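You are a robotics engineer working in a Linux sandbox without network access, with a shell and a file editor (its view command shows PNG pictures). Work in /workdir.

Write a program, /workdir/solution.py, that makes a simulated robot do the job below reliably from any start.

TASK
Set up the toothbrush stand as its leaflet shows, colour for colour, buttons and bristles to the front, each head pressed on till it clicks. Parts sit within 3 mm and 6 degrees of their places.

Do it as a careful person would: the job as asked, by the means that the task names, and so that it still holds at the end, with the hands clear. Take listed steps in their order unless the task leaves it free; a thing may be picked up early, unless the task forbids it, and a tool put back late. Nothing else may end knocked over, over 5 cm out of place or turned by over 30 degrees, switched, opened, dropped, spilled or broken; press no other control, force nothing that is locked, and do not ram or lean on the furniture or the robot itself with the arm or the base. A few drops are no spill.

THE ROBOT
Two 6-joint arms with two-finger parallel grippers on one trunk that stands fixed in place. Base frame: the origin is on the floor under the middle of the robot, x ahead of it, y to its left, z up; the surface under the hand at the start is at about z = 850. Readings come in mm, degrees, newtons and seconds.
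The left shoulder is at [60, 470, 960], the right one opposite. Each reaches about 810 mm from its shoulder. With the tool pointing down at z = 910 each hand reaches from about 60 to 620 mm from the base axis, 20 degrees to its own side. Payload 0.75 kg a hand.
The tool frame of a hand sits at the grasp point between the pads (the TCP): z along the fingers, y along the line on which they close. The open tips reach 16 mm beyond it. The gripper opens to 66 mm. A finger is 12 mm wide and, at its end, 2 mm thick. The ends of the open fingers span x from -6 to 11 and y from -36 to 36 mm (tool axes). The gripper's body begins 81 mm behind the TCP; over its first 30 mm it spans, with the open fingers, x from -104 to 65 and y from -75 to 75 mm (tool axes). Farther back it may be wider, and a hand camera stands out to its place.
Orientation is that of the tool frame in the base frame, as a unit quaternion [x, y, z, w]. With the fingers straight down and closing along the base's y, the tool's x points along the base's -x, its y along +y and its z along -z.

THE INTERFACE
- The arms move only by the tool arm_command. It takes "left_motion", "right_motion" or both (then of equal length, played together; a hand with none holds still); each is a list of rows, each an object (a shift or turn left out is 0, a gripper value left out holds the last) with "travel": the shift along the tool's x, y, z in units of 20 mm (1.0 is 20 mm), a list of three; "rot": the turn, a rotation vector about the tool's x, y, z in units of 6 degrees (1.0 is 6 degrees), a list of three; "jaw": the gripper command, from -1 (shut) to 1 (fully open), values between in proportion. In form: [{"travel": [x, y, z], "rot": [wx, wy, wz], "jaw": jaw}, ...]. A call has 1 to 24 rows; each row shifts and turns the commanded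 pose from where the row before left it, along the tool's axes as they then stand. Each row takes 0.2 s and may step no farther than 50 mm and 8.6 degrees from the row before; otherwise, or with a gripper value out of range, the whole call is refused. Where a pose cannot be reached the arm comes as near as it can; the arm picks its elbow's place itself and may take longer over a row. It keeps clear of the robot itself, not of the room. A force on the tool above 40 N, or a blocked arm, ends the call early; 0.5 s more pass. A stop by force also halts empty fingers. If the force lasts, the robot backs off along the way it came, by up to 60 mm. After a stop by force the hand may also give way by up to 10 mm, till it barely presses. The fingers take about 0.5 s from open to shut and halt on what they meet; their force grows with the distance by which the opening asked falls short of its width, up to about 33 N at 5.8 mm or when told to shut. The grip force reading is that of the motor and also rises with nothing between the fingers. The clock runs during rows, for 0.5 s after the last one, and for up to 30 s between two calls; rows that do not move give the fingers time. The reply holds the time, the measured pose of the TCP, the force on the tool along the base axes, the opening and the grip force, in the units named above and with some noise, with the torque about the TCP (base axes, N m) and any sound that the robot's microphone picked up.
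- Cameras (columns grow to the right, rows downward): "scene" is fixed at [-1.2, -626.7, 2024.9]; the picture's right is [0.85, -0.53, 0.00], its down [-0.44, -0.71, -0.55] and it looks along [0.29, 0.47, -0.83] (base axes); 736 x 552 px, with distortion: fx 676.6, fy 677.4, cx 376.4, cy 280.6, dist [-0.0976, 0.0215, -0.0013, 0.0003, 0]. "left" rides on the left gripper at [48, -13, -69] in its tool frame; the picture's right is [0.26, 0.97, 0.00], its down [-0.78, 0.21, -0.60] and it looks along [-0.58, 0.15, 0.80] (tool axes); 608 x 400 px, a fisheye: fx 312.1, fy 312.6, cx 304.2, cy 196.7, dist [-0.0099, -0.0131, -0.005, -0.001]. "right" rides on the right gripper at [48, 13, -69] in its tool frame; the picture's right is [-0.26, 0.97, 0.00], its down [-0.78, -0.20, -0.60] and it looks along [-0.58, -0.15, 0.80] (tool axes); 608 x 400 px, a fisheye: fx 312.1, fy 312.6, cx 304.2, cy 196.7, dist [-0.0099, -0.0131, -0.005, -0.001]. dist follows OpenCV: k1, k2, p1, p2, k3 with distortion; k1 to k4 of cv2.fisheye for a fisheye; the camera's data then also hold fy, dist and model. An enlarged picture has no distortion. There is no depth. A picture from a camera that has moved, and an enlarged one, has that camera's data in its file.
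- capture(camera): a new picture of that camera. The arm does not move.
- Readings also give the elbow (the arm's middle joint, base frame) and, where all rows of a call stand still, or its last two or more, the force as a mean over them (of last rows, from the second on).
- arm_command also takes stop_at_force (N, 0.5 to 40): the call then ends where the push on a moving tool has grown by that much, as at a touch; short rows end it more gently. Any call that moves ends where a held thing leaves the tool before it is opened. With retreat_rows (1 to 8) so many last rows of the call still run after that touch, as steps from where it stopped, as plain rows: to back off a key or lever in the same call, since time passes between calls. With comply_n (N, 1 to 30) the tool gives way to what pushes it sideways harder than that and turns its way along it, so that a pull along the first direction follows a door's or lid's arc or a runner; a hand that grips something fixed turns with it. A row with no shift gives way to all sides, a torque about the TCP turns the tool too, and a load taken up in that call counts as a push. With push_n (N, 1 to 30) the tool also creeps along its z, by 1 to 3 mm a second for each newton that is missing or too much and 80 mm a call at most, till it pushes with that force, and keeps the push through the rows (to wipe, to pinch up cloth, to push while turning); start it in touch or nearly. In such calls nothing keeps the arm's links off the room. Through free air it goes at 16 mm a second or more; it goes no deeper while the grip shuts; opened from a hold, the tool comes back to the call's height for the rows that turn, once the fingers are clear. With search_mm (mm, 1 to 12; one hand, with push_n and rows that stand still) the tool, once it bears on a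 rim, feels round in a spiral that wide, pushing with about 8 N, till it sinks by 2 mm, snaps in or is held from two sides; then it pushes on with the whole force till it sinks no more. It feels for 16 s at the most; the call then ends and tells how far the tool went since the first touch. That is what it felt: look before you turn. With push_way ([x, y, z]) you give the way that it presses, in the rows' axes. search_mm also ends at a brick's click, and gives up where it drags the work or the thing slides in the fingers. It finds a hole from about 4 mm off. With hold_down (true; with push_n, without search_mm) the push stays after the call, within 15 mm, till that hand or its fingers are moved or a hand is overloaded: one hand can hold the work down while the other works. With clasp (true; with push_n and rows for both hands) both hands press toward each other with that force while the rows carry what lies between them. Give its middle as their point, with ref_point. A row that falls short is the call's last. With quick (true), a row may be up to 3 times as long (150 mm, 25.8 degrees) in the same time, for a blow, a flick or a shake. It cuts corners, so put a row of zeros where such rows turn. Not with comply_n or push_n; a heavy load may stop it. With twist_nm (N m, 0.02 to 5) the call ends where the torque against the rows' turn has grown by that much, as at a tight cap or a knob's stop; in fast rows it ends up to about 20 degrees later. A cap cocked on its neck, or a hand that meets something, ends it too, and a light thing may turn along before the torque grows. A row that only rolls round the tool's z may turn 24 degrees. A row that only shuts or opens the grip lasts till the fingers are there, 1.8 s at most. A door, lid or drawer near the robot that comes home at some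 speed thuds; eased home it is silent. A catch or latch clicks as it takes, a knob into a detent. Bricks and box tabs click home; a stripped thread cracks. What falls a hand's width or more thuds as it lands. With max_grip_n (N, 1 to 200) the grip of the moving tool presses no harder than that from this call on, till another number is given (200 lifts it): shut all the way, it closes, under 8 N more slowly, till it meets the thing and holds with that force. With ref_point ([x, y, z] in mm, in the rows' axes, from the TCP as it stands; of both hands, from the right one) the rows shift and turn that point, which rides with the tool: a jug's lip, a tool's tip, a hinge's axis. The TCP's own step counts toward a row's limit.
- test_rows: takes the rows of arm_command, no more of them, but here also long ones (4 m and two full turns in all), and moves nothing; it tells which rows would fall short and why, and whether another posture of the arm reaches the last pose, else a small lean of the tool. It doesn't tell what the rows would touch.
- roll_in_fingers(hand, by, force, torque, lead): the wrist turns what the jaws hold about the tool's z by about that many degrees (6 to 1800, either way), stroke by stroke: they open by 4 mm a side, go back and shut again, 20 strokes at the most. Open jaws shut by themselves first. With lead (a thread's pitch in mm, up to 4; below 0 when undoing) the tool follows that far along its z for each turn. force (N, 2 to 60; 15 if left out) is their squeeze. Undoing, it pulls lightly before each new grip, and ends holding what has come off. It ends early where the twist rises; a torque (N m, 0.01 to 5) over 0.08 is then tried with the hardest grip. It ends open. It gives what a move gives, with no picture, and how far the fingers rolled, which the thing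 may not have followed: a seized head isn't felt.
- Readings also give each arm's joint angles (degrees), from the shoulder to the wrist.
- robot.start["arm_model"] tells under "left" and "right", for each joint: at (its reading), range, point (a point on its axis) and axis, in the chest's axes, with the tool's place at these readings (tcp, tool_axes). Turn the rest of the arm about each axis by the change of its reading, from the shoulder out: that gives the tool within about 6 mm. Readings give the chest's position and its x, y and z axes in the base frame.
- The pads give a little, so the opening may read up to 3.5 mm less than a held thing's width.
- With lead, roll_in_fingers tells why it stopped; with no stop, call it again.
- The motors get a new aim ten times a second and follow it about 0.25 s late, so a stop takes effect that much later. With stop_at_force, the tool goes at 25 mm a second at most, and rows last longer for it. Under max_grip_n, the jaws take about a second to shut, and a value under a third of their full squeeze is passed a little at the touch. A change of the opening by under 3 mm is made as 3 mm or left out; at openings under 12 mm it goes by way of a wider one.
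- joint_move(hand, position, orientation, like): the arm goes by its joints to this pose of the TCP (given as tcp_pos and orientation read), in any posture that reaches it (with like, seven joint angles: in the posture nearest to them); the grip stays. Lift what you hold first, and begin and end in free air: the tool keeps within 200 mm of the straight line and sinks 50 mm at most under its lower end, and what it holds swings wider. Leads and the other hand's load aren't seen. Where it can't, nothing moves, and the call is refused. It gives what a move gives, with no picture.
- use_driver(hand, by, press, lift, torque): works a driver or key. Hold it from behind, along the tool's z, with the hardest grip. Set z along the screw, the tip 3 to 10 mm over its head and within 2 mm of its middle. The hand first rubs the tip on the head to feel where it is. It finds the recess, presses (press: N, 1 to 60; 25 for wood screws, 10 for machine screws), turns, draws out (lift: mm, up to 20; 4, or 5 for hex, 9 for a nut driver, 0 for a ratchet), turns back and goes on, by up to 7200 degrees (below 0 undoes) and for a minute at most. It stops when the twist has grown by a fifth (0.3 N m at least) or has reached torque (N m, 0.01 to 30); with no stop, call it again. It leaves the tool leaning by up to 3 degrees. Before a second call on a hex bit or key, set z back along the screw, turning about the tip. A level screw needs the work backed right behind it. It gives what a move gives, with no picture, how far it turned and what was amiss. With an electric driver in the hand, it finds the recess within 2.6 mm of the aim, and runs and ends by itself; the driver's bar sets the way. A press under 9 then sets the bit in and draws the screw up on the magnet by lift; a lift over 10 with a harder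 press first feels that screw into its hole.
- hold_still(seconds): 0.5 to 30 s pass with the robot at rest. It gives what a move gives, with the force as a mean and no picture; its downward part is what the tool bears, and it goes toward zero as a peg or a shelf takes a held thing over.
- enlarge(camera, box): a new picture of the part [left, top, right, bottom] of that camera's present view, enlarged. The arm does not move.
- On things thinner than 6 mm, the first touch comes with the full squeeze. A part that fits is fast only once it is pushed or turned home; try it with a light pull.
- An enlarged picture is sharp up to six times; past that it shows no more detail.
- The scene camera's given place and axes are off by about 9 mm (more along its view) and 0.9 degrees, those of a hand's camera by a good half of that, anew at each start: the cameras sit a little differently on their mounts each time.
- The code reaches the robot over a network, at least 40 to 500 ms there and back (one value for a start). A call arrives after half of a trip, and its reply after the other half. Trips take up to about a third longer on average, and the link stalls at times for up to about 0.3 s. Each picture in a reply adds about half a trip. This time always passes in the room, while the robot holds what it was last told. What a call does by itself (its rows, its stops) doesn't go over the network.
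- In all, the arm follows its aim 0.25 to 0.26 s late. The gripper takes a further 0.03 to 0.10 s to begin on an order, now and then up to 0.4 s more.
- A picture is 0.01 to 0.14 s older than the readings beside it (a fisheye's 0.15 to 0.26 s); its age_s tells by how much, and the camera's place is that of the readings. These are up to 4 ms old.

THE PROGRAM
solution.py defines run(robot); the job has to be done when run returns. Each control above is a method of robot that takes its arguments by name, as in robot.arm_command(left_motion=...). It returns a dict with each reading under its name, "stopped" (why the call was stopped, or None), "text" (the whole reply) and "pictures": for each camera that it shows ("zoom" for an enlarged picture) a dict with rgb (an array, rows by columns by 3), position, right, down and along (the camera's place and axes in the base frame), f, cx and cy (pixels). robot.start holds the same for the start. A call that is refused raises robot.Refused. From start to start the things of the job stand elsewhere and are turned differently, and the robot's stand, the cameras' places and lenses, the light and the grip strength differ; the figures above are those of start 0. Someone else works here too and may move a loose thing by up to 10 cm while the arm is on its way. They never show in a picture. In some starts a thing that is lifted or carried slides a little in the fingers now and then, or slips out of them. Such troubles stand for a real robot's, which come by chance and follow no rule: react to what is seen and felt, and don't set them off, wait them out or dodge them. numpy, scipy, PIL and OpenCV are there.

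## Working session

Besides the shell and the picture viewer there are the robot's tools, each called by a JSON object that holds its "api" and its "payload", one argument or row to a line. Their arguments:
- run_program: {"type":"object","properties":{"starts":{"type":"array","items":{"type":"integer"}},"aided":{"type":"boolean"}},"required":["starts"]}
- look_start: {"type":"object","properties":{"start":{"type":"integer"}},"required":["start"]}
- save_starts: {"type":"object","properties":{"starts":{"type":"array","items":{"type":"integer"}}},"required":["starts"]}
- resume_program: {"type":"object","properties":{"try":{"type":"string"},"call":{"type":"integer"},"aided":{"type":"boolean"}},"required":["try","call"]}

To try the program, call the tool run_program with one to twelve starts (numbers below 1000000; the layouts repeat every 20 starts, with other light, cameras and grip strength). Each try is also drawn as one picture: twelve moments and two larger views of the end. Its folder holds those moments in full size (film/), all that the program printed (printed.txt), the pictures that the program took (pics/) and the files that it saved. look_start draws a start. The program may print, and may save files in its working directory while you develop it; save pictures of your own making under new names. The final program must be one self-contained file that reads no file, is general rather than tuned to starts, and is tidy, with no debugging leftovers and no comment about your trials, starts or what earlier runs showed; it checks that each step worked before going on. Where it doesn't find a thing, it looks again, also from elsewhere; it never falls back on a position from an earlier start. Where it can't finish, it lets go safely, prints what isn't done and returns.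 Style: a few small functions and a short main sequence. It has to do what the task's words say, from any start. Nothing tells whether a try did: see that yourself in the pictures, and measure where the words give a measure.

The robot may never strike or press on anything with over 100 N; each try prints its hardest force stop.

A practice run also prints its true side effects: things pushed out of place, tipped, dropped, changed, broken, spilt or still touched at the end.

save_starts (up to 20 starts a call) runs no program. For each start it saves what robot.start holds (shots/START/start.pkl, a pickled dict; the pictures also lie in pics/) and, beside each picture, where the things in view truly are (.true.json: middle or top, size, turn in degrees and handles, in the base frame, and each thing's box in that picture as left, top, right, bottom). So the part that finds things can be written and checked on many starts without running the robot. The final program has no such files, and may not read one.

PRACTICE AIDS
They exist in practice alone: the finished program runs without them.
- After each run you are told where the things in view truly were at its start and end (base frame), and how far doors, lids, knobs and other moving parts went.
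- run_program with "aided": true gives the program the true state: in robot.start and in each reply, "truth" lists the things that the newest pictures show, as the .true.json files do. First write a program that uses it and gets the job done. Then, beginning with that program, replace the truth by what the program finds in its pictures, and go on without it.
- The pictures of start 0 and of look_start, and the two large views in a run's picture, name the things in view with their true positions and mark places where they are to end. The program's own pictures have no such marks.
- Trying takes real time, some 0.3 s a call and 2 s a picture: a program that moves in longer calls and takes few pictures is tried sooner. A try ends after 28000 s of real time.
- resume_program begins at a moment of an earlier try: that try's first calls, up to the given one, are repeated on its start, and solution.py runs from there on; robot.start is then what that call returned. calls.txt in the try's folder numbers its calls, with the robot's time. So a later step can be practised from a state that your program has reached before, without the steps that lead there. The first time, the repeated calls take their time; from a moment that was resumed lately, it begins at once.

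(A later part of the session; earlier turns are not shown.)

View /workdir/tmp/m.png

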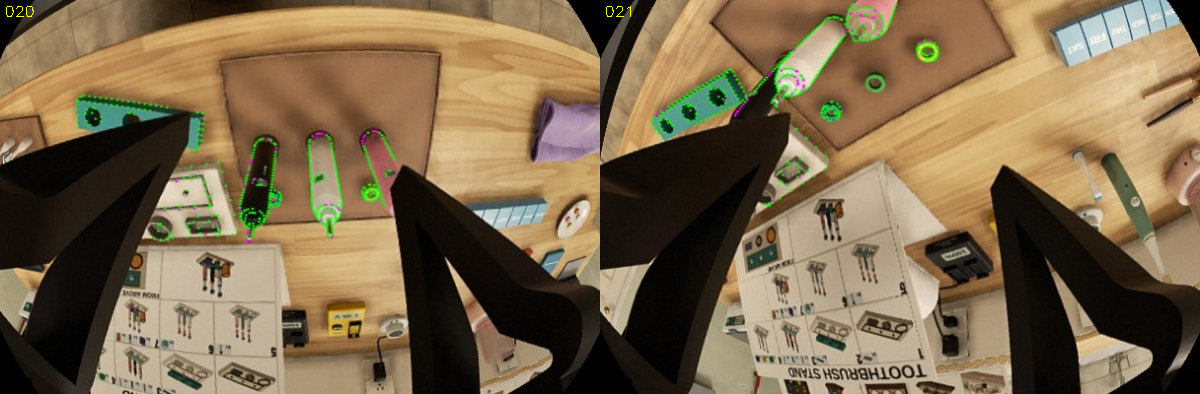

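```bash
cd /workdir; ls; wc -l src/*.py; cat solution.py; cat src/a_geo.py src/b_solid.py src/c_parts.py
```

```text
dev
mont.py
pics
runs
shots
solution.py
src
start0
tmp
   90 src/a_geo.py
  122 src/b_solid.py
   82 src/c_parts.py
  258 src/d_see.py
   93 src/e_arm.py
  334 src/f_world.py
  147 src/g_plan.py
   90 src/h_survey.py
   84 src/i_base.py
  276 src/j_pick.py
   91 src/k_main.py
 1667 total
import os; os.environ['OMP_NUM_THREADS']=os.environ['OPENBLAS_NUM_THREADS']='1'
import sys; sys.path[:0]=['/workdir/dev','/workdir/src']
import hooks,traceback
from k_main import *
def run(robot):
    robot=hooks.Rec(robot); w=World(robot)
    try:
        look_around(w); set_up(w)
        w.park(w.left); w.park(w.right); print('done')
    except Exception as e:
        note('FAIL',traceback.format_exc()); print('FAIL',repr(e))
import contextlib
import functools
import itertools

import cv2
import numpy as np
from scipy.linalg import block_diag
from scipy.spatial import ConvexHull
from scipy.spatial.transform import Rotation

DEG = np.pi / 180
UP = np.array([0.0, 0.0, 1.0])
TABLE, TRAY = 850.0, 855.0


# ---------------------------------------------------------------- poses

def rot(vector):
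    return cv2.Rodrigues(np.asarray(vector, float))[0]


def ry(a):
    c, s = np.cos(a), np.sin(a)
    return np.array([[c, 0, s], [0, 1, 0], [-s, 0, c]])


def rz(a):
    c, s = np.cos(a), np.sin(a)
    return np.array([[c, -s, 0], [s, c, 0], [0, 0, 1]])


def rotvec(T):
    return Rotation.from_matrix(T[:3, :3]).as_rotvec()


def pose(R=np.eye(3), p=(0, 0, 0)):
    T = np.eye(4)
    T[:3, :3], T[:3, 3] = R, p
    return T


def shift(x=0.0, y=0.0, z=0.0):
    return pose(p=(x, y, z))


def inv(T):
    return pose(T[:3, :3].T, -T[:3, :3].T @ T[:3, 3])


def apply(T, points):
    return np.asarray(points, float) @ T[:3, :3].T + T[:3, 3]


def nudged(T, d):
    """T shifted by d[:3] and turned by d[3:], both in its own axes."""
    return T @ pose(rot(d[3:]), d[:3])


def offset(A, B):
    """The nudge that takes A to B."""
    D = inv(A) @ B
    return np.r_[D[:3, 3], rotvec(D)]


def adjoint(T):
    """The matrix that restates a nudge of the frame T in the axes that T is given in."""
    R = T[:3, :3]
    return np.block([[R, np.cross(T[:3, 3], R.T).T], [np.zeros((3, 3)), R]])


def root(cov):
    values, vectors = np.linalg.eigh(cov)
    return vectors * np.sqrt(values.clip(1e-14))


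def norm(v):
    return np.linalg.norm(v, axis=-1)


def wrap(angle, period=2 * np.pi):
    return (angle + period / 2) % period - period / 2


def heading(v):
    return np.arctan2(v[1], v[0])


def lean(T):
    return np.arccos(np.clip(T[2, 2], -1, 1))

from a_geo import *  # DEV

# ---------------------------------------------------------------- solids

TONES = {  # log brightness, red against green, blue against yellow
    "teal": (4.72, -0.46, 0.17), "white": (5.22, 0.07, -0.13), "cream": (5.35, 0.05, -0.11), "grey": (4.95, 0.08, -0.15),
    "steel": (4.9, 0.1, -0.18), "black": (3.98, 0.13, -0.18), "yellow": (4.98, 0.19, -0.89), "pink": (5.0, 0.38, -0.17),
    "green": (4.58, -0.39, -0.35), "blue": (4.5, -0.24, 0.48), "slate": (4.8, -0.21, 0.14), "orange": (4.85, 0.39, -0.97),
    "mint": (4.45, -0.52, -0.04), "purple": (4.62, 0.32, 0.27), "button": (4.7, 0.04, -0.06), "bristle": (4.9, -0.28, 0.3)}


class Solid:
    """The convex hull of some points, less any convex hollows. One without a colour only blocks and hides."""

    def __init__(self, points, colour="", holes=(), creases=True):
        self.points, self.colour = np.array(points, float), colour
        self.holes = [Solid(h, colour) for h in holes]
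        hull = ConvexHull(self.points)
        faces = hull.equations
        self.planes = np.unique(faces.round(6), axis=0)
        self.middle = (self.points.min(0) + self.points.max(0)) / 2
        self.radius = norm(self.points - self.middle).max()
        a, b = np.repeat(np.arange(len(faces)), 3), hull.neighbors.ravel()
        bend = (faces[a, :3] * faces[b, :3]).sum(1)
        real = (a < b) & (bend < 0.999999)
        self.ends = hull.simplices[:, [[1, 2], [2, 0], [0, 1]]].reshape(-1, 2)[real]
        self.sides = np.stack([faces[a[real]], faces[b[real]]], 1)
        self.sharp = (bend[real] < 0.6) & creases
        self.round = len(self.points) > 8 and np.allclose(np.cov(self.points[:, :2].T), self.points[:, 0] @ self.points[:, 0] / (len(self.points) - 1) * np.eye(2))
        self.facets, self.normals = self.points[hull.simplices], faces[:, :3]

    def skin(self, count):
        """Points spread over the surface, with their normals."""
        a, b, c = self.facets.transpose(1, 0, 2)
        area = np.cumsum(norm(np.cross(b - a, c - a)))
        i = np.searchsorted(area, (np.arange(count) + 0.5) / count * area[-1])
        mix = np.random.default_rng(0).dirichlet((1, 1, 1), count)
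        return np.einsum("nk,nkj->nj", mix, self.facets[i]), self.normals[i]

    def span(self, starts, rays, grow):
        """The stretch of each ray that lies in the hull."""
        gap = starts @ self.planes[:, :3].T + self.planes[:, 3] - grow
        rate = rays @ self.planes[:, :3].T + 1e-12
        t = -gap / rate
        return np.where(rate < 0, t, 0).max(1).clip(0), np.where(rate > 0, t, 1).min(1).clip(None, 1)

    def hides(self, starts, rays, grow):
        t = (((self.middle - starts) * rays).sum(1) / (rays * rays).sum(1)).clip(0, 1)
        hit = norm(starts + t[:, None] * rays - self.middle) < self.radius + grow
        if hit.any():
            starts, rays = starts[hit], rays[hit]
            enter, leave = self.span(starts, rays, grow)
            solid = leave > enter
            for hole in self.holes:
                first, last = hole.span(starts, rays, 0.05 - min(grow, 0))
                solid &= (first > enter) | (last < leave)
            hit[hit] = solid
        return hit

    def distance(self, points):
        gap = (points @ self.planes[:, :3].T + self.planes[:, 3]).max(-1)
        for hole in self.holes:
            walls = hole.planes[hole.planes[:, 2] < 0.9]
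            gap = np.maximum(gap, 0.01 - (points @ walls[:, :3].T + walls[:, 3]).max(-1))
        return gap


class Shape:
    """A rigid thing made of solids."""

    def __init__(self, *solids):
        self.solids = solids
        self.points = np.vstack([s.points for s in solids])
        self.low, self.high = self.points.min(0), self.points.max(0)
        self.middle = (self.low + self.high) / 2
        self.radius = norm(self.points - self.middle).max()
        parts = [(s, 1) for s in solids] + [(h, -1) for s in solids for h in s.holes]
        self.ends = np.vstack([s.points[s.ends] for s, _ in parts])
        self.sides = np.vstack([s.sides for s, _ in parts])
        self.sharp = np.hstack([s.sharp for s, _ in parts])
        self.outer = np.hstack([np.full(len(s.ends), sign > 0) for s, sign in parts])
        self.round = np.hstack([np.full(len(s.ends), s.round) for s, _ in parts])
        self.painted = np.hstack([np.full(len(s.ends), s.colour != "") for s, _ in parts])
        self.tones = np.vstack([np.tile(TONES.get(s.colour, (0, 0, 0)), (len(s.ends), 1)) for s, _ in parts])

    def paint(self):
        """Points on the open surface, with their normals and tones."""
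        parts = []
        for solid in filter(lambda s: s.colour, self.solids):
            points, normals = solid.skin(200)
            free = np.flatnonzero(self.distance(points) > -0.005)
            free = free[solid.distance(points[free]) < 0.005]
            free = free[np.linspace(0, len(free) - 1, 40 if solid is self.solids[0] else 10).astype(int)]
            parts.append((points[free], normals[free], np.tile(TONES[solid.colour], (len(free), 1))))
        return [np.vstack(p) for p in zip(*parts)]

    def hides(self, points, eye, grow=-0.12):
        hidden = np.zeros(len(points), bool)
        for solid in self.solids:
            hidden |= solid.hides(points, eye - points, grow)
        return hidden

    def distance(self, points):
        return np.min([s.distance(points) for s in self.solids], 0)


def lathe(*profile, at=(0, 0), n=36):
    """Points of a turned body; the profile lists (radius, height)."""
    a = np.arange(n) * 2 * np.pi / n
    return np.vstack([np.c_[at[0] + r * np.cos(a), at[1] + r * np.sin(a), np.full(n, z)] for r, z in profile])


def block(x, y, z0, z1, at=(0, 0), fillet=0.0):
    """Points of a box with half sizes x and y."""
    signs = np.array(list(itertools.product((-1, 1), repeat=3)))
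    corners = signs * (np.array([x, y, (z1 - z0) / 2]) - fillet) + (*at, (z0 + z1) / 2)
    if not fillet:
        return corners
    arc = np.array([v for v in itertools.product(range(4), repeat=3) if sum(v) == 3])
    return (corners[:, None] + fillet * signs[:, None] * arc / norm(arc)[:, None]).reshape(-1, 3)

from b_solid import *  # DEV

# ---------------------------------------------------------------- the kit (mm; z up from the foot, front towards -y)

def turned(colour, *profile, **options):
    return Solid(lathe(*profile, **options), colour, creases=False)


def sleeve(colour, inner, outer, z0, z1, at=(0, 0)):
    return Solid(lathe((outer, z0), (outer, z1), at=at), colour, [lathe((inner, z0), (inner, z1), at=at)])


def fence(x, y, wall, z1, at):
    return Solid(block(x + wall, y + wall, DECK, z1, at), "grey", [block(x, y, DECK, z1, at)])


def oval(x, y, z):
    return lathe((1, z)) * (x, y, 1)


def handle_shape(colour):
    button = [(x, -y, z) for x, z, _ in lathe((5.05, 0), at=(0, 98), n=20) for y in (np.sqrt(14 ** 2 - x ** 2), 14.7)]
    return Shape(Solid(lathe((13, 0), (13.9, 0.9), (13.9, 123.5), (11, 136)), colour),
                 turned(colour, (6.45, 136), (6.45, 144.1), (5.55, 145)),
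                 turned("steel", (2.15, 145), (2.15, 164.3), (1.55, 164.9), n=16),
                 Solid(button, "button", creases=False))


def finger(side, rear):
    """The end of a finger, or all of it, when the jaws are shut."""
    sections = [(16.5, -2.6, 7.2, 0, 1.6), (-30, -19.4, 16.1, 4.6, 22.5)]
    if rear:
        sections = [(-27, -18.8, 16, 4, 21.7), (-45, -27, 27, 5.5, 26), (-55, -30, 28, 6, 26), (-78, -24, 21, 6, 26)]
    return np.array([(x, side * y, z) for z, x0, x1, y0, y1 in sections for x in (x0, x1) for y in (y0, y1)])


@functools.lru_cache(8)
def jaws_shape(width):
    return Shape(*[Solid(finger(side, rear) + (0, side * width / 2, 0), "" if rear else "black", creases=False)
                   for side in (1, -1) for rear in (False, True)])


BOXES = [((-38, -76, -100), (20, 76, -71), 12), ((10, -25, -108), (34, 25, -86), 10), ((30, -22, -92), (65, 22, -69), 9),
         ((-104, -22, -140), (-40, 22, -90), 14), ((-38, -40, -135), (20, 40, -100), 16), ((-32, -32, -225), (32, 32, -135), 24)]
PALM = Shape(*[Solid(list(itertools.product(*zip(low, high)))) for low, high, _ in BOXES])
DECK = 22.0
ROW, CUP_AT, TUBE_AT, FLOSS_AT = (0, 27.9), (-78, -28.9), (0, -30), (75, -30)
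BASE = Shape(Solid(block(120, 60, 1.8, DECK, fillet=4.3), "cream", creases=False),
             fence(96.05, 23.1, 2.75, 26.3, ROW), fence(22.1, 10.1, 2.65, 33.4, FLOSS_AT),
             sleeve("grey", 25, 28, DECK, 29.7, CUP_AT), sleeve("grey", 16.6, 19.8, DECK, 37.5, TUBE_AT),
             *[turned("grey", (3.95, DECK), (3.95, 28.5), (3.15, 29.3), at=(x, ROW[1]), n=20) for x in (-65, 0, 65)])
BAR = Shape(Solid(block(95, 22, 0, 18), "teal", [lathe((14.45, 0), (14.45, 18), at=(x, 0)) for x in (-65, 0, 65)]))
HEAD = Shape(turned("white", (7.65, 0), (7.65, 20.9), (4.05, 36)), turned("white", (3.65, 36), (3.65, 57), n=20),
             Solid(block(6.1, 3.1, 54.8, 76, (0, 0.55), 2.5), "white", creases=False),
             Solid(block(4.8, 4.5, 57.1, 74.3, (0, -6.5)), "white", creases=False),
             Solid(block(1.6, 4.6, 56.9, 74.5, (0, -6.6)), "bristle", creases=False))
BLUE_TUFTS = np.array([(x, y, z) for x in (-1.2, 0, 1.2)
                       for y, z in [(-11.25, z) for z in np.linspace(58.8, 73.3, 5)] + [(y, 74.55) for y in (-4, -7, -10)]])
COVER = Shape(Solid(block(10.3, 10.3, 0, 23.7), "slate", creases=False))
CUP = Shape(Solid(lathe((24, 0), (28, 80), n=48), "orange", [lathe((21.3, 3), (25.2, 80), n=48)]))
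TUBE = Shape(turned("mint", (16, 0), (16, 19.1)), Solid(oval(15.4, 15.4, 19.1).tolist() + oval(15.4, 15.4, 24.9).tolist(), "white"),
             Solid(np.vstack([oval(15.4, 15.4, 24.9), oval(19.7, 9.8, 69.2)]), "mint"),
             Solid(np.vstack([oval(19.7, 9.8, 69.2), oval(23.6, 0.8, 124)]), "white"))
FLOSS = Shape(Solid(block(20.9, 9, 0, 48, fillet=4.9), "purple", creases=False))
COLLAR = Shape(Solid(lathe((19, 0), (19, 19), n=12)))
LEAFLET = Shape(Solid([(x, y, z) for x, z in ((0, 0), (0, 10), (110, 330), (200, 330), (200, 0)) for y in (-240, 240)]))


class Kind:
    """A sort of part: its shape, the turn after which it looks the same (0 if any), how many turns a search tries,
    and how well its edges and colours have to show for a find."""

    def __init__(self, shape, period, tries, edges, colour, level=TABLE + 4):
        self.shape, self.period, self.tries = shape, period * DEG, tries
        self.edges, self.colour, self.level = edges, colour, level


KINDS = {"base": Kind(BASE, 360, 48, 0.62, 0.4, TABLE), "bar": Kind(BAR, 180, 15, 0.72, 0.35),
         "cup": Kind(CUP, 0, 1, 0.7, 0.25), "tube": Kind(TUBE, 180, 6, 0.68, 0.3), "floss": Kind(FLOSS, 180, 6, 0.7, 0.45),
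         "cover": Kind(COVER, 90, 3, 0.76, 0.48), "head": Kind(HEAD, 360, 6, 0.67, 0.55),
         **{f"{c} handle": Kind(handle_shape(c), 360, 1, 0.55, 0.6) for c in ("white", "black", "pink")},
         **{f"{c} ring": Kind(Shape(sleeve(c, 6.75, 11, 0, 8.8)), 0, 1, 0.68, 0.16, TABLE + 10) for c in ("blue", "yellow", "green")}}
```

```bash
cd /workdir; cat src/d_see.py src/e_arm.py
```

```text
from c_parts import *  # DEV

# ---------------------------------------------------------------- pictures

OPPONENTS = np.float32([[0.3, 0.9, -0.45], [0.5, -0.9, -0.45], [0.2, 0, 0.9]])


def likeness(tones, wanted):
    return 1 / (1 + ((((tones - wanted) / (0.3, 0.09, 0.09)) ** 2).sum(-1) / 6) ** 2)


class Picture:
    """A picture with its lens, and the edges in it."""

    def __init__(self, data):
        self.rgb = data["rgb"]
        self.place = pose(np.array([data["right"], data["down"], data["along"]]).T, data["position"])
        self.place[:3, :3] = rot(rotvec(self.place))
        self.fisheye, self.dist = data.get("model") == "fisheye", data.get("dist")
        self.focal = np.array([data["f"], data.get("fy", data["f"])])
        self.centre = np.array([data["cx"], data["cy"]])
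        self.size = np.array(self.rgb.shape[1::-1])
        self.light = self.rgb.astype(np.float32) + 30
        self.tones = np.log(self.light) @ OPPONENTS
        self.smooth = cv2.GaussianBlur(self.tones, (0, 0), 0.7)
        self.cache = {}

    def project(self, points):
        """Pixels of points given in the camera's axes."""
        xy, z = points[..., :2], points[..., 2:]
        if not self.fisheye:
            return self.centre + self.focal * xy / np.maximum(z, 1e-3)
        r = norm(xy)[..., None] + 1e-9
        t = np.arctan2(r, z)
        return self.centre + self.focal * xy / r * t * np.polyval([*self.dist[::-1], 1], np.minimum(t, 1.2) ** 2)

    def holds(self, pixels, margin=3):
        inside = ((pixels > margin) & (pixels < self.size - 1 - margin)).all(-1)
        if self.fisheye:
            inside &= norm((pixels - self.centre) / self.focal) < 0.97
        return inside

    def tones_at(self, pixels):
        u, v = np.moveaxis((pixels + 0.5).clip(0, self.size - 1).astype(int), -1, 0)
        return self.smooth[v, u]

    def match(self, pixels, tones):
        return likeness(self.tones_at(pixels), tones)

    def edge_maps(self, level):
        """Edge strength across each of eight directions, spread over 2 ** level pixels."""
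        if level not in self.cache:
            step = 2 ** max(level - 1, 0)
            tones = self.tones if level < 2 else cv2.GaussianBlur(self.tones, (0, 0), step / 3)[::step, ::step]
            gx, gy = (cv2.Sobel(tones, -1, i, 1 - i, scale=1 / 8) for i in (1, 0))
            xx, xy, yy = (cv2.transform(a * b, np.ones((1, 3))) for a, b in ((gx, gx), (gx, gy), (gy, gy)))
            maps = []
            for a in np.arange(8) * np.pi / 8:
                c, s = np.float32([np.cos(a), np.sin(a)])
                across = c * c * xx + 2 * c * s * xy + s * s * yy
                strength = across / (xx + yy + 0.03 ** 2) * (across / (xx + yy + 1e-9)) ** 2
                if level:
                    strength = cv2.dilate(strength, np.ones((3, 3), np.uint8))
                maps.append(cv2.GaussianBlur(strength, (0, 0), 1.0 if level else 0.7))
            self.cache[level] = np.array(maps), step
        return self.cache[level]

    def profiles(self, pixels, normals, reach):
        """The light along each normal, in half-pixel steps."""
        steps = np.arange(-2 * reach, 2 * reach + 1) / 2
        light = 0
        for side in (-1.5, 0, 1.5):
            at = (pixels + side * normals[:, ::-1] * (1, -1))[:, None] + steps[:, None] * normals[:, None]
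            light = light + cv2.remap(self.light, at.astype(np.float32), None, cv2.INTER_CUBIC, borderMode=cv2.BORDER_REPLICATE) / 3
        return steps, light.clip(20)


class Outline:
    """Points on the edges of a shape that a picture should show, with the shape at T in the camera's axes."""

    def __init__(self, shape, T, picture, screens=(), count=500):
        eye = inv(T)[:3, 3]
        facing = shape.sides[..., :3] @ eye + shape.sides[..., 3] > 0
        rim = (facing[:, 0] != facing[:, 1]) & shape.outer
        edges = np.flatnonzero((rim | shape.sharp & (facing[:, 0] | ~shape.outer)) & shape.painted)
        a, b = shape.ends[edges, 0], shape.ends[edges, 1]
        pieces = np.ceil(norm(b - a) / 8).astype(int)
        part = np.arange(pieces.sum()) - np.repeat(np.cumsum(pieces) - pieces, pieces)
        edges, way = np.repeat(edges, pieces), np.repeat((b - a) / pieces[:, None], pieces, 0)
        a = np.repeat(a, pieces, 0) + way * part[:, None]
        ua, ub = picture.project(apply(T, a)), picture.project(apply(T, a + way))
        near = picture.holds(ua, -20) & picture.holds(ub, -20) | picture.holds((ua + ub) / 2)
        length = norm(ub - ua) * near
        run = np.cumsum(length)
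        self.spacing = max(run[-1] / count, 1.5)
        at = np.arange(self.spacing / 2, run[-1], self.spacing)
        i = np.searchsorted(run, at)
        points = a[i] + way[i] * (1 - (run[i] - at) / length[i])[:, None]
        bare = ~shape.hides(points, eye)
        seen = bare & in_sight(points, T, picture, screens)
        self.share = seen.sum() / max(bare.sum(), 1) * (norm(way) @ near) / norm(way).sum()
        self.picture, self.points, self.edge = picture, points[seen], edges[i[seen]]
        self.way = way[i[seen]] / norm(way[i[seen]])[:, None]
        self.out = shape.sides[self.edge, :, :3].sum(1)
        self.rim, self.tones, self.round = rim[self.edge], shape.tones[self.edge], shape.round[self.edge]
        self.place(T)

    def place(self, T):
        """Pixels, outward normals and how the pixels move with a nudge of the shape."""
        near = self.picture.project(apply(T, self.points[:, None] + 0.01 * np.eye(4, 3, -1)))
        self.pixels, slope = near[:, 0], (near[:, 1:] - near[:, :1]).transpose(0, 2, 1) / 0.01
        self.motion = np.concatenate([slope, np.cross(self.points[:, None], slope)], 2)
        self.motion[self.round, :, 5] = 0
        along, out = (np.einsum("nij,nj->ni", slope, v) for v in (self.way, self.out))
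        normals = along[:, ::-1] * (1, -1) / (norm(along)[:, None] + 1e-9)
        self.normals = normals * np.where((normals * out).sum(1) < 0, -1, 1)[:, None]
        self.rate = np.einsum("ni,nij->nj", self.normals, self.motion)

    def scores(self, nudges, level):
        """How well the outline lies on edges, with its own colours inside, after each nudge."""
        maps, step = self.picture.edge_maps(level)
        some = slice(None, None, len(self.points) // 100 + 1)
        at = self.pixels[some] + np.tensordot(nudges, self.motion[some], (1, 2))
        u, v = np.moveaxis((at / step + 0.5).clip(0, np.array(maps.shape[:0:-1]) - 1).astype(int), -1, 0)
        way = np.round(heading(self.normals[some].T) * 8 / np.pi).astype(int) % 8
        inner = at[:, ::3] - (2 + step / 2) * self.normals[some][::3]
        return maps[way, v, u].mean(1) + 0.3 * self.picture.match(inner, self.tones[some][::3]).mean(1)

    def misses(self, sigma):
        """Distance along each normal to the likeliest edge, and the trust in it."""
        steps, light = self.picture.profiles(self.pixels, self.normals, int(np.ceil(2.5 * sigma)) + 2)
        strength = norm((light[:, 2:] - light[:, :-2]) / light.mean(1, keepdims=True) @ OPPONENTS)
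        left, mid, right, steps = strength[:, 2:-4], strength[:, 3:-3], strength[:, 4:-2], steps[4:-4]
        match = likeness(np.log(light[:, :-8]) @ OPPONENTS, self.tones[:, None])
        worth = (mid >= left) * (mid > right) * mid / (mid + 0.06) * np.exp(-0.5 * (steps / sigma) ** 2)
        worth *= np.where(self.rim[:, None], 0.4 + 0.6 * match, 1)
        n, k = np.arange(len(mid)), worth.argmax(1)
        left, mid, right = left[n, k], mid[n, k], right[n, k]
        miss = steps[k] + 0.25 * ((left - right) / (left - 2 * mid + right - 1e-9)).clip(-1, 1)
        return miss, (worth[n, k] > 0) * mid ** 4 / (mid ** 4 + 0.05 ** 4)


def search(shape, T, L, picture, screens):
    """Coarse to fine search for the nudge L z that lays the outline best on the picture's edges."""
    z, spread, rng = np.zeros(6), np.eye(6) * 1.4, np.random.default_rng(0)
    for _ in range(6):
        outline = Outline(shape, nudged(T, L @ z), picture, screens, 250)
        if len(outline.points) < 15:
            break
        reach = np.sqrt(((outline.motion @ L @ spread) ** 2).sum((1, 2)).mean())
        if reach < 1.5:
            break
        level = int(np.clip(np.log2(reach / 2.5) + 0.5, 0, 4))
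        steps = np.vstack([np.zeros(6), rng.standard_normal((800, 6)) @ spread.T])
        merit = outline.scores(steps @ L.T, level) - 0.002 * ((z + steps) ** 2).sum(1)
        best = steps[np.argsort(-merit)[:12]]
        z = z + best[0]
        spread = root(0.5 * (best - best[0]).T @ (best - best[0]) / 11 + 0.08 * spread @ spread.T)
    return z


def in_sight(points, T, picture, screens):
    """Which points of a thing at T lie in the picture and behind none of the screens."""
    seen = picture.holds(picture.project(apply(T, points)))
    for other, S, grow in screens:
        if seen.any():
            seen[seen] = ~other.hides(apply(inv(S) @ T, points[seen]), inv(S)[:3, 3], grow)
    return seen


def colouring(shape, T, picture, screens):
    """How well the picture shows the colours of a shape's faces."""
    (points, normals, tones), eye = shape.paint, inv(T)[:3, 3]
    facing = (((eye - points) * normals).sum(1) / norm(eye - points)).clip(0)
    weights = facing * ~shape.hides(points, eye) * in_sight(points, T, picture, screens)
    return (weights @ picture.match(picture.project(apply(T, points)), tones) + 0.25) / (weights.sum() + 0.5)


class Fit:
    """The pose of a shape near T that best explains a picture; T is doubtful by the covariance cov."""

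    def __init__(self, shape, T, cov, picture, screens):
        L = root(cov)
        self.T, self.length, self.share, self.edges, self.colour = T, 0, 0, 0, 0
        z = search(shape, T, L, picture, screens)
        scale = picture.focal[0] / norm(apply(T, shape.middle))
        for n, sigma in enumerate((2.5, 1.8, 1.3, 1.0, 1.0)):
            if n in (0, 3):
                outline = Outline(shape, nudged(T, L @ z), picture, screens)
                if len(outline.points) < 15:
                    return
            outline.place(nudged(T, L @ z))
            miss, trust = outline.misses(sigma)
            A, step = outline.rate @ L, np.zeros(6)
            unit = min(outline.spacing / 20, 40 / len(miss)) / (0.35 ** 2 + (0.1 * scale) ** 2)
            for _ in range(3):
                weight = unit * trust / (1 + ((miss - A @ step) / (0.7 * sigma + 0.05 * scale)) ** 2) ** 2
                step = np.linalg.solve(A.T @ (weight[:, None] * A) + np.eye(6), A.T @ (weight * miss) - z)
            z = z + step
        self.information = outline.rate.T @ (weight[:, None] * outline.rate)
        self.pull = outline.rate.T @ (weight * (miss + A @ (z - step)))
        self.surprise, self.T, self.length, self.share = norm(z), nudged(T, L @ z), len(miss) * outline.spacing, outline.share
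        self.edges = (trust * (np.abs(miss - A @ step) < 0.8 + 0.1 * scale)).mean()
        self.colour = colouring(shape, self.T, picture, screens)


def turn_score(shape, T, picture, screens):
    """How well a picture shows those features of a shape that tell its turn."""
    outline, scale = Outline(shape, T, picture, screens), picture.focal[0] / norm(apply(T, shape.middle))
    miss, trust = outline.misses(1 + 0.3 * scale) if len(outline.points) else np.zeros((2, 0))
    score = (trust * np.exp(-(miss / (0.7 + 0.3 * scale)) ** 2) - 0.3)[~outline.round].sum() * outline.spacing / scale
    if shape is HEAD:
        seen = ~shape.hides(BLUE_TUFTS, inv(T)[:3, 3]) & in_sight(BLUE_TUFTS, T, picture, screens)
        blue = (picture.tones_at(picture.project(apply(T, BLUE_TUFTS))) @ (0, -1, 1) / 0.3).clip(0, 1)
        score += 2 * (blue - 0.4) @ seen
    return score


def sightings(shape, rests, spots, picture, camera):
    """Scores and poses of a shape in one of its rests, shifted to one of the spots; only where its colour shows."""
    body = shape.solids[0]
    probe = body.middle + lathe((0.37 * np.ptp(body.points, axis=0)[:2].min(), 0), n=5)
    for rest in rests:
        pixels = picture.project(apply(inv(camera), spots[:, None] + apply(rest, probe)))
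        tinted = spots[(picture.match(pixels, TONES[body.colour]) * picture.holds(pixels)).mean(1) > 0.3]
        cells, members = np.unique((tinted / 60).round(), axis=0, return_inverse=True)
        for k in range(len(cells)):
            near = tinted[members == k]
            outline = Outline(shape, inv(camera) @ shift(*near.mean(0)) @ rest, picture, count=100)
            if outline.share > 0.5 and len(outline.points) > 15:
                scores = outline.scores(np.c_[(near - near.mean(0)) @ rest[:3, :3], 0 * near], 1)
                yield scores.max(), shift(*near[scores.argmax()]) @ rest


def edge_sightings(shape, rests, spots, picture, camera):
    """The same by edges, for a flat thing; the picture is first redrawn as if it looked straight down."""
    down, f = pose(np.diag([1.0, -1, -1]), camera[:3, 3]), (camera[2, 3] - TABLE) / 2.2
    v, u = np.mgrid[-190:190, -190:190]
    at = picture.project(apply(inv(camera) @ down, np.dstack([u, v, 0 * u + f]))).astype(np.float32)
    plan = Picture({"rgb": cv2.remap(picture.rgb, at, None, cv2.INTER_LINEAR), "f": f, "cx": 190, "cy": 190,
                    **dict(zip(("right", "down", "along", "position"), down[:3].T))})
    spots = spots[picture.holds(picture.project(apply(inv(camera), spots + TABLE * UP)))]
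    below = camera[:3, 3] * (1, 1, 0)
    for rest in rests if len(spots) else []:
        outline = Outline(shape, inv(down) @ shift(*below) @ rest, plan)
        scores = outline.scores(np.c_[(spots - below) @ rest[:3, :3], 0 * spots], 1)
        yield scores.max(), shift(*spots[scores.argmax()]) @ rest


def likeliest(sightings, points, count):
    """The best few poses that put the points in different places."""
    best = []
    for score, T in sorted(sightings, key=lambda s: -s[0]):
        if score < 0.15 or len(best) == count:
            break
        if all(norm(apply(T, points) - apply(other, points)).max() > 20 for other in best):
            best.append(T)
    return best
from d_see import *  # DEV

# ---------------------------------------------------------------- the arms

UPPER, CROOK, FOREARM, HAND = np.hypot(300, 59.55), np.arctan2(59.55, 300), 300.0, 199.8
LOWEST, HIGHEST = np.array([[-170, -95, 24, -165, 10, -170], [170, 64, 165, 165, 120, 170]]) * DEG
FRICTION = np.array([0.3, 0.62, 0.38, 0.1, 0.05, 0.35]) * DEG  # how far each joint trails its aim
STIFFNESS = np.array([130, 270, 230, 45, 70, 10]) * 1000.0  # N mm per radian
WEIGHTS = np.array([12.5, 9.2, 6.0])  # N, as borne at the elbow, the wrist and the middle of the hand


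def aimed(p, azimuth, tilt):
    """The tool at p with level jaws, leaning from straight down towards the azimuth."""
    return pose(rz(azimuth) @ ry(np.pi - tilt), p)


def linkage(shoulder, q):
    """The tool's pose, and a point on each joint's axis with that axis."""
    waist = rz(q[0])
    elbow = shoulder + waist @ ry(q[1] + CROOK)[:, 2] * UPPER
    fore = waist @ ry(q[1] + q[2])
    wrist, rolled = elbow + fore[:, 2] * FOREARM, fore @ rz(q[3])
    R = rolled @ ry(q[4]) @ rz(q[5])
    axes = np.array([UP, waist[:, 1], waist[:, 1], fore[:, 2], rolled[:, 1], R[:, 2]])
    return pose(R, wrist + R[:, 2] * HAND), np.array([shoulder, shoulder, elbow, wrist, wrist, wrist]), axes


def angles(shoulder, T, flip=1):
    """The joint angles for a pose of the tool; beyond reach the elbow comes out straight."""
    wrist = T[:3, 3] - HAND * T[:3, 2] - shoulder
    d, slope = norm(wrist), np.arctan2(norm(wrist[:2]), wrist[2])
    a, b = (np.arccos(np.clip((u * u + d * d - v * v) / (2 * u * d), -1, 1)) for u, v in ((UPPER, FOREARM), (FOREARM, UPPER)))
    M = (rz(heading(wrist)) @ ry(slope + b)).T @ T[:3, :3]
    return np.array([heading(wrist), slope - a - CROOK, a + b + CROOK, np.arctan2(flip * M[1, 2], flip * M[0, 2]),
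                     flip * lean(M), np.arctan2(flip * M[2, 1], -flip * M[2, 0])])


class Motors:
    """One arm as its motors know it: what they read, and what they must be told to get somewhere."""

    def __init__(self, robot, hand):
        self.robot, self.hand, self.side = robot, hand, 1 if hand == "left" else -1
        self.shoulder = np.array([60.0, 470.0 * self.side, 960.0])
        self.bias, self.way = np.zeros(6), np.zeros(6)
        self.note(robot.start)
        self.aim = self.q - self.sag(self.q)

    def note(self, reply):
        reading = {key[len(self.hand) + 1:]: value for key, value in reply.items() if key.startswith(self.hand + "_")}
        self.read = pose(Rotation.from_quat(reading["orientation"]).as_matrix(), reading["tcp_pos"])
        self.posture = reading["joint angles"]
        self.q = angles(self.shoulder, self.read, np.copysign(1, self.posture[5]))
        self.width, self.force = reading["gripper_width"], np.array(reading["force"])

    def place(self, q):
        return linkage(self.shoulder, q)[0]

    def sag(self, q):
        T, points, axes = linkage(self.shoulder, q)
        arms = np.array([points[2] - points[1], points[3] - points[2], 100 * T[:3, 2]]) * WEIGHTS[:, None]
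        moments = np.cross(np.cumsum(arms[::-1], 0)[::-1], -UP)
        return (moments[[0, 0, 1, 2, 2, 2]] * axes).sum(1) / STIFFNESS

    def give(self, q, force, point):
        """How far the aim has to lie beyond q for the tool to push with a force at a point."""
        _, points, axes = linkage(self.shoulder, q)
        return np.cross(axes, point - points) @ force / STIFFNESS

    def aims(self, path, extra=0.0):
        """Aims that make the joints pass along a path against their sag and friction."""
        aims, last = [], self.q
        for q in path:
            self.way = np.clip((q - last) / (0.08 * DEG), -1, 1)
            aims.append(q - self.sag(q) + self.bias + self.way * FRICTION)
            last = q
        return np.add(aims, extra)

    def rows(self, aims):
        """The rows of arm_command that lead through the aims."""
        rows = []
        for aim in aims:
            A, B = self.place(self.aim), self.place(aim)
            step = offset(A, B)
            n = int(max(norm(step[:3]) / 48, norm(step[3:]) / (8.4 * DEG))) + 1
            for k in range(n):
                travel = rot(step[3:] * k / n).T @ step[:3] / n
                rows.append({"travel": (travel / 20).tolist(), "rot": (step[3:] / n / (6 * DEG)).tolist()})
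            self.aim = aim
        return rows

    def learn(self, goal):
        """Take in how far the joints that moved freely came to rest from the goal."""
        self.bias += np.where(np.abs(self.way) > 0.99, 0.4, 0.2) * (goal - self.q).clip(-0.6 * DEG, 0.6 * DEG)
```

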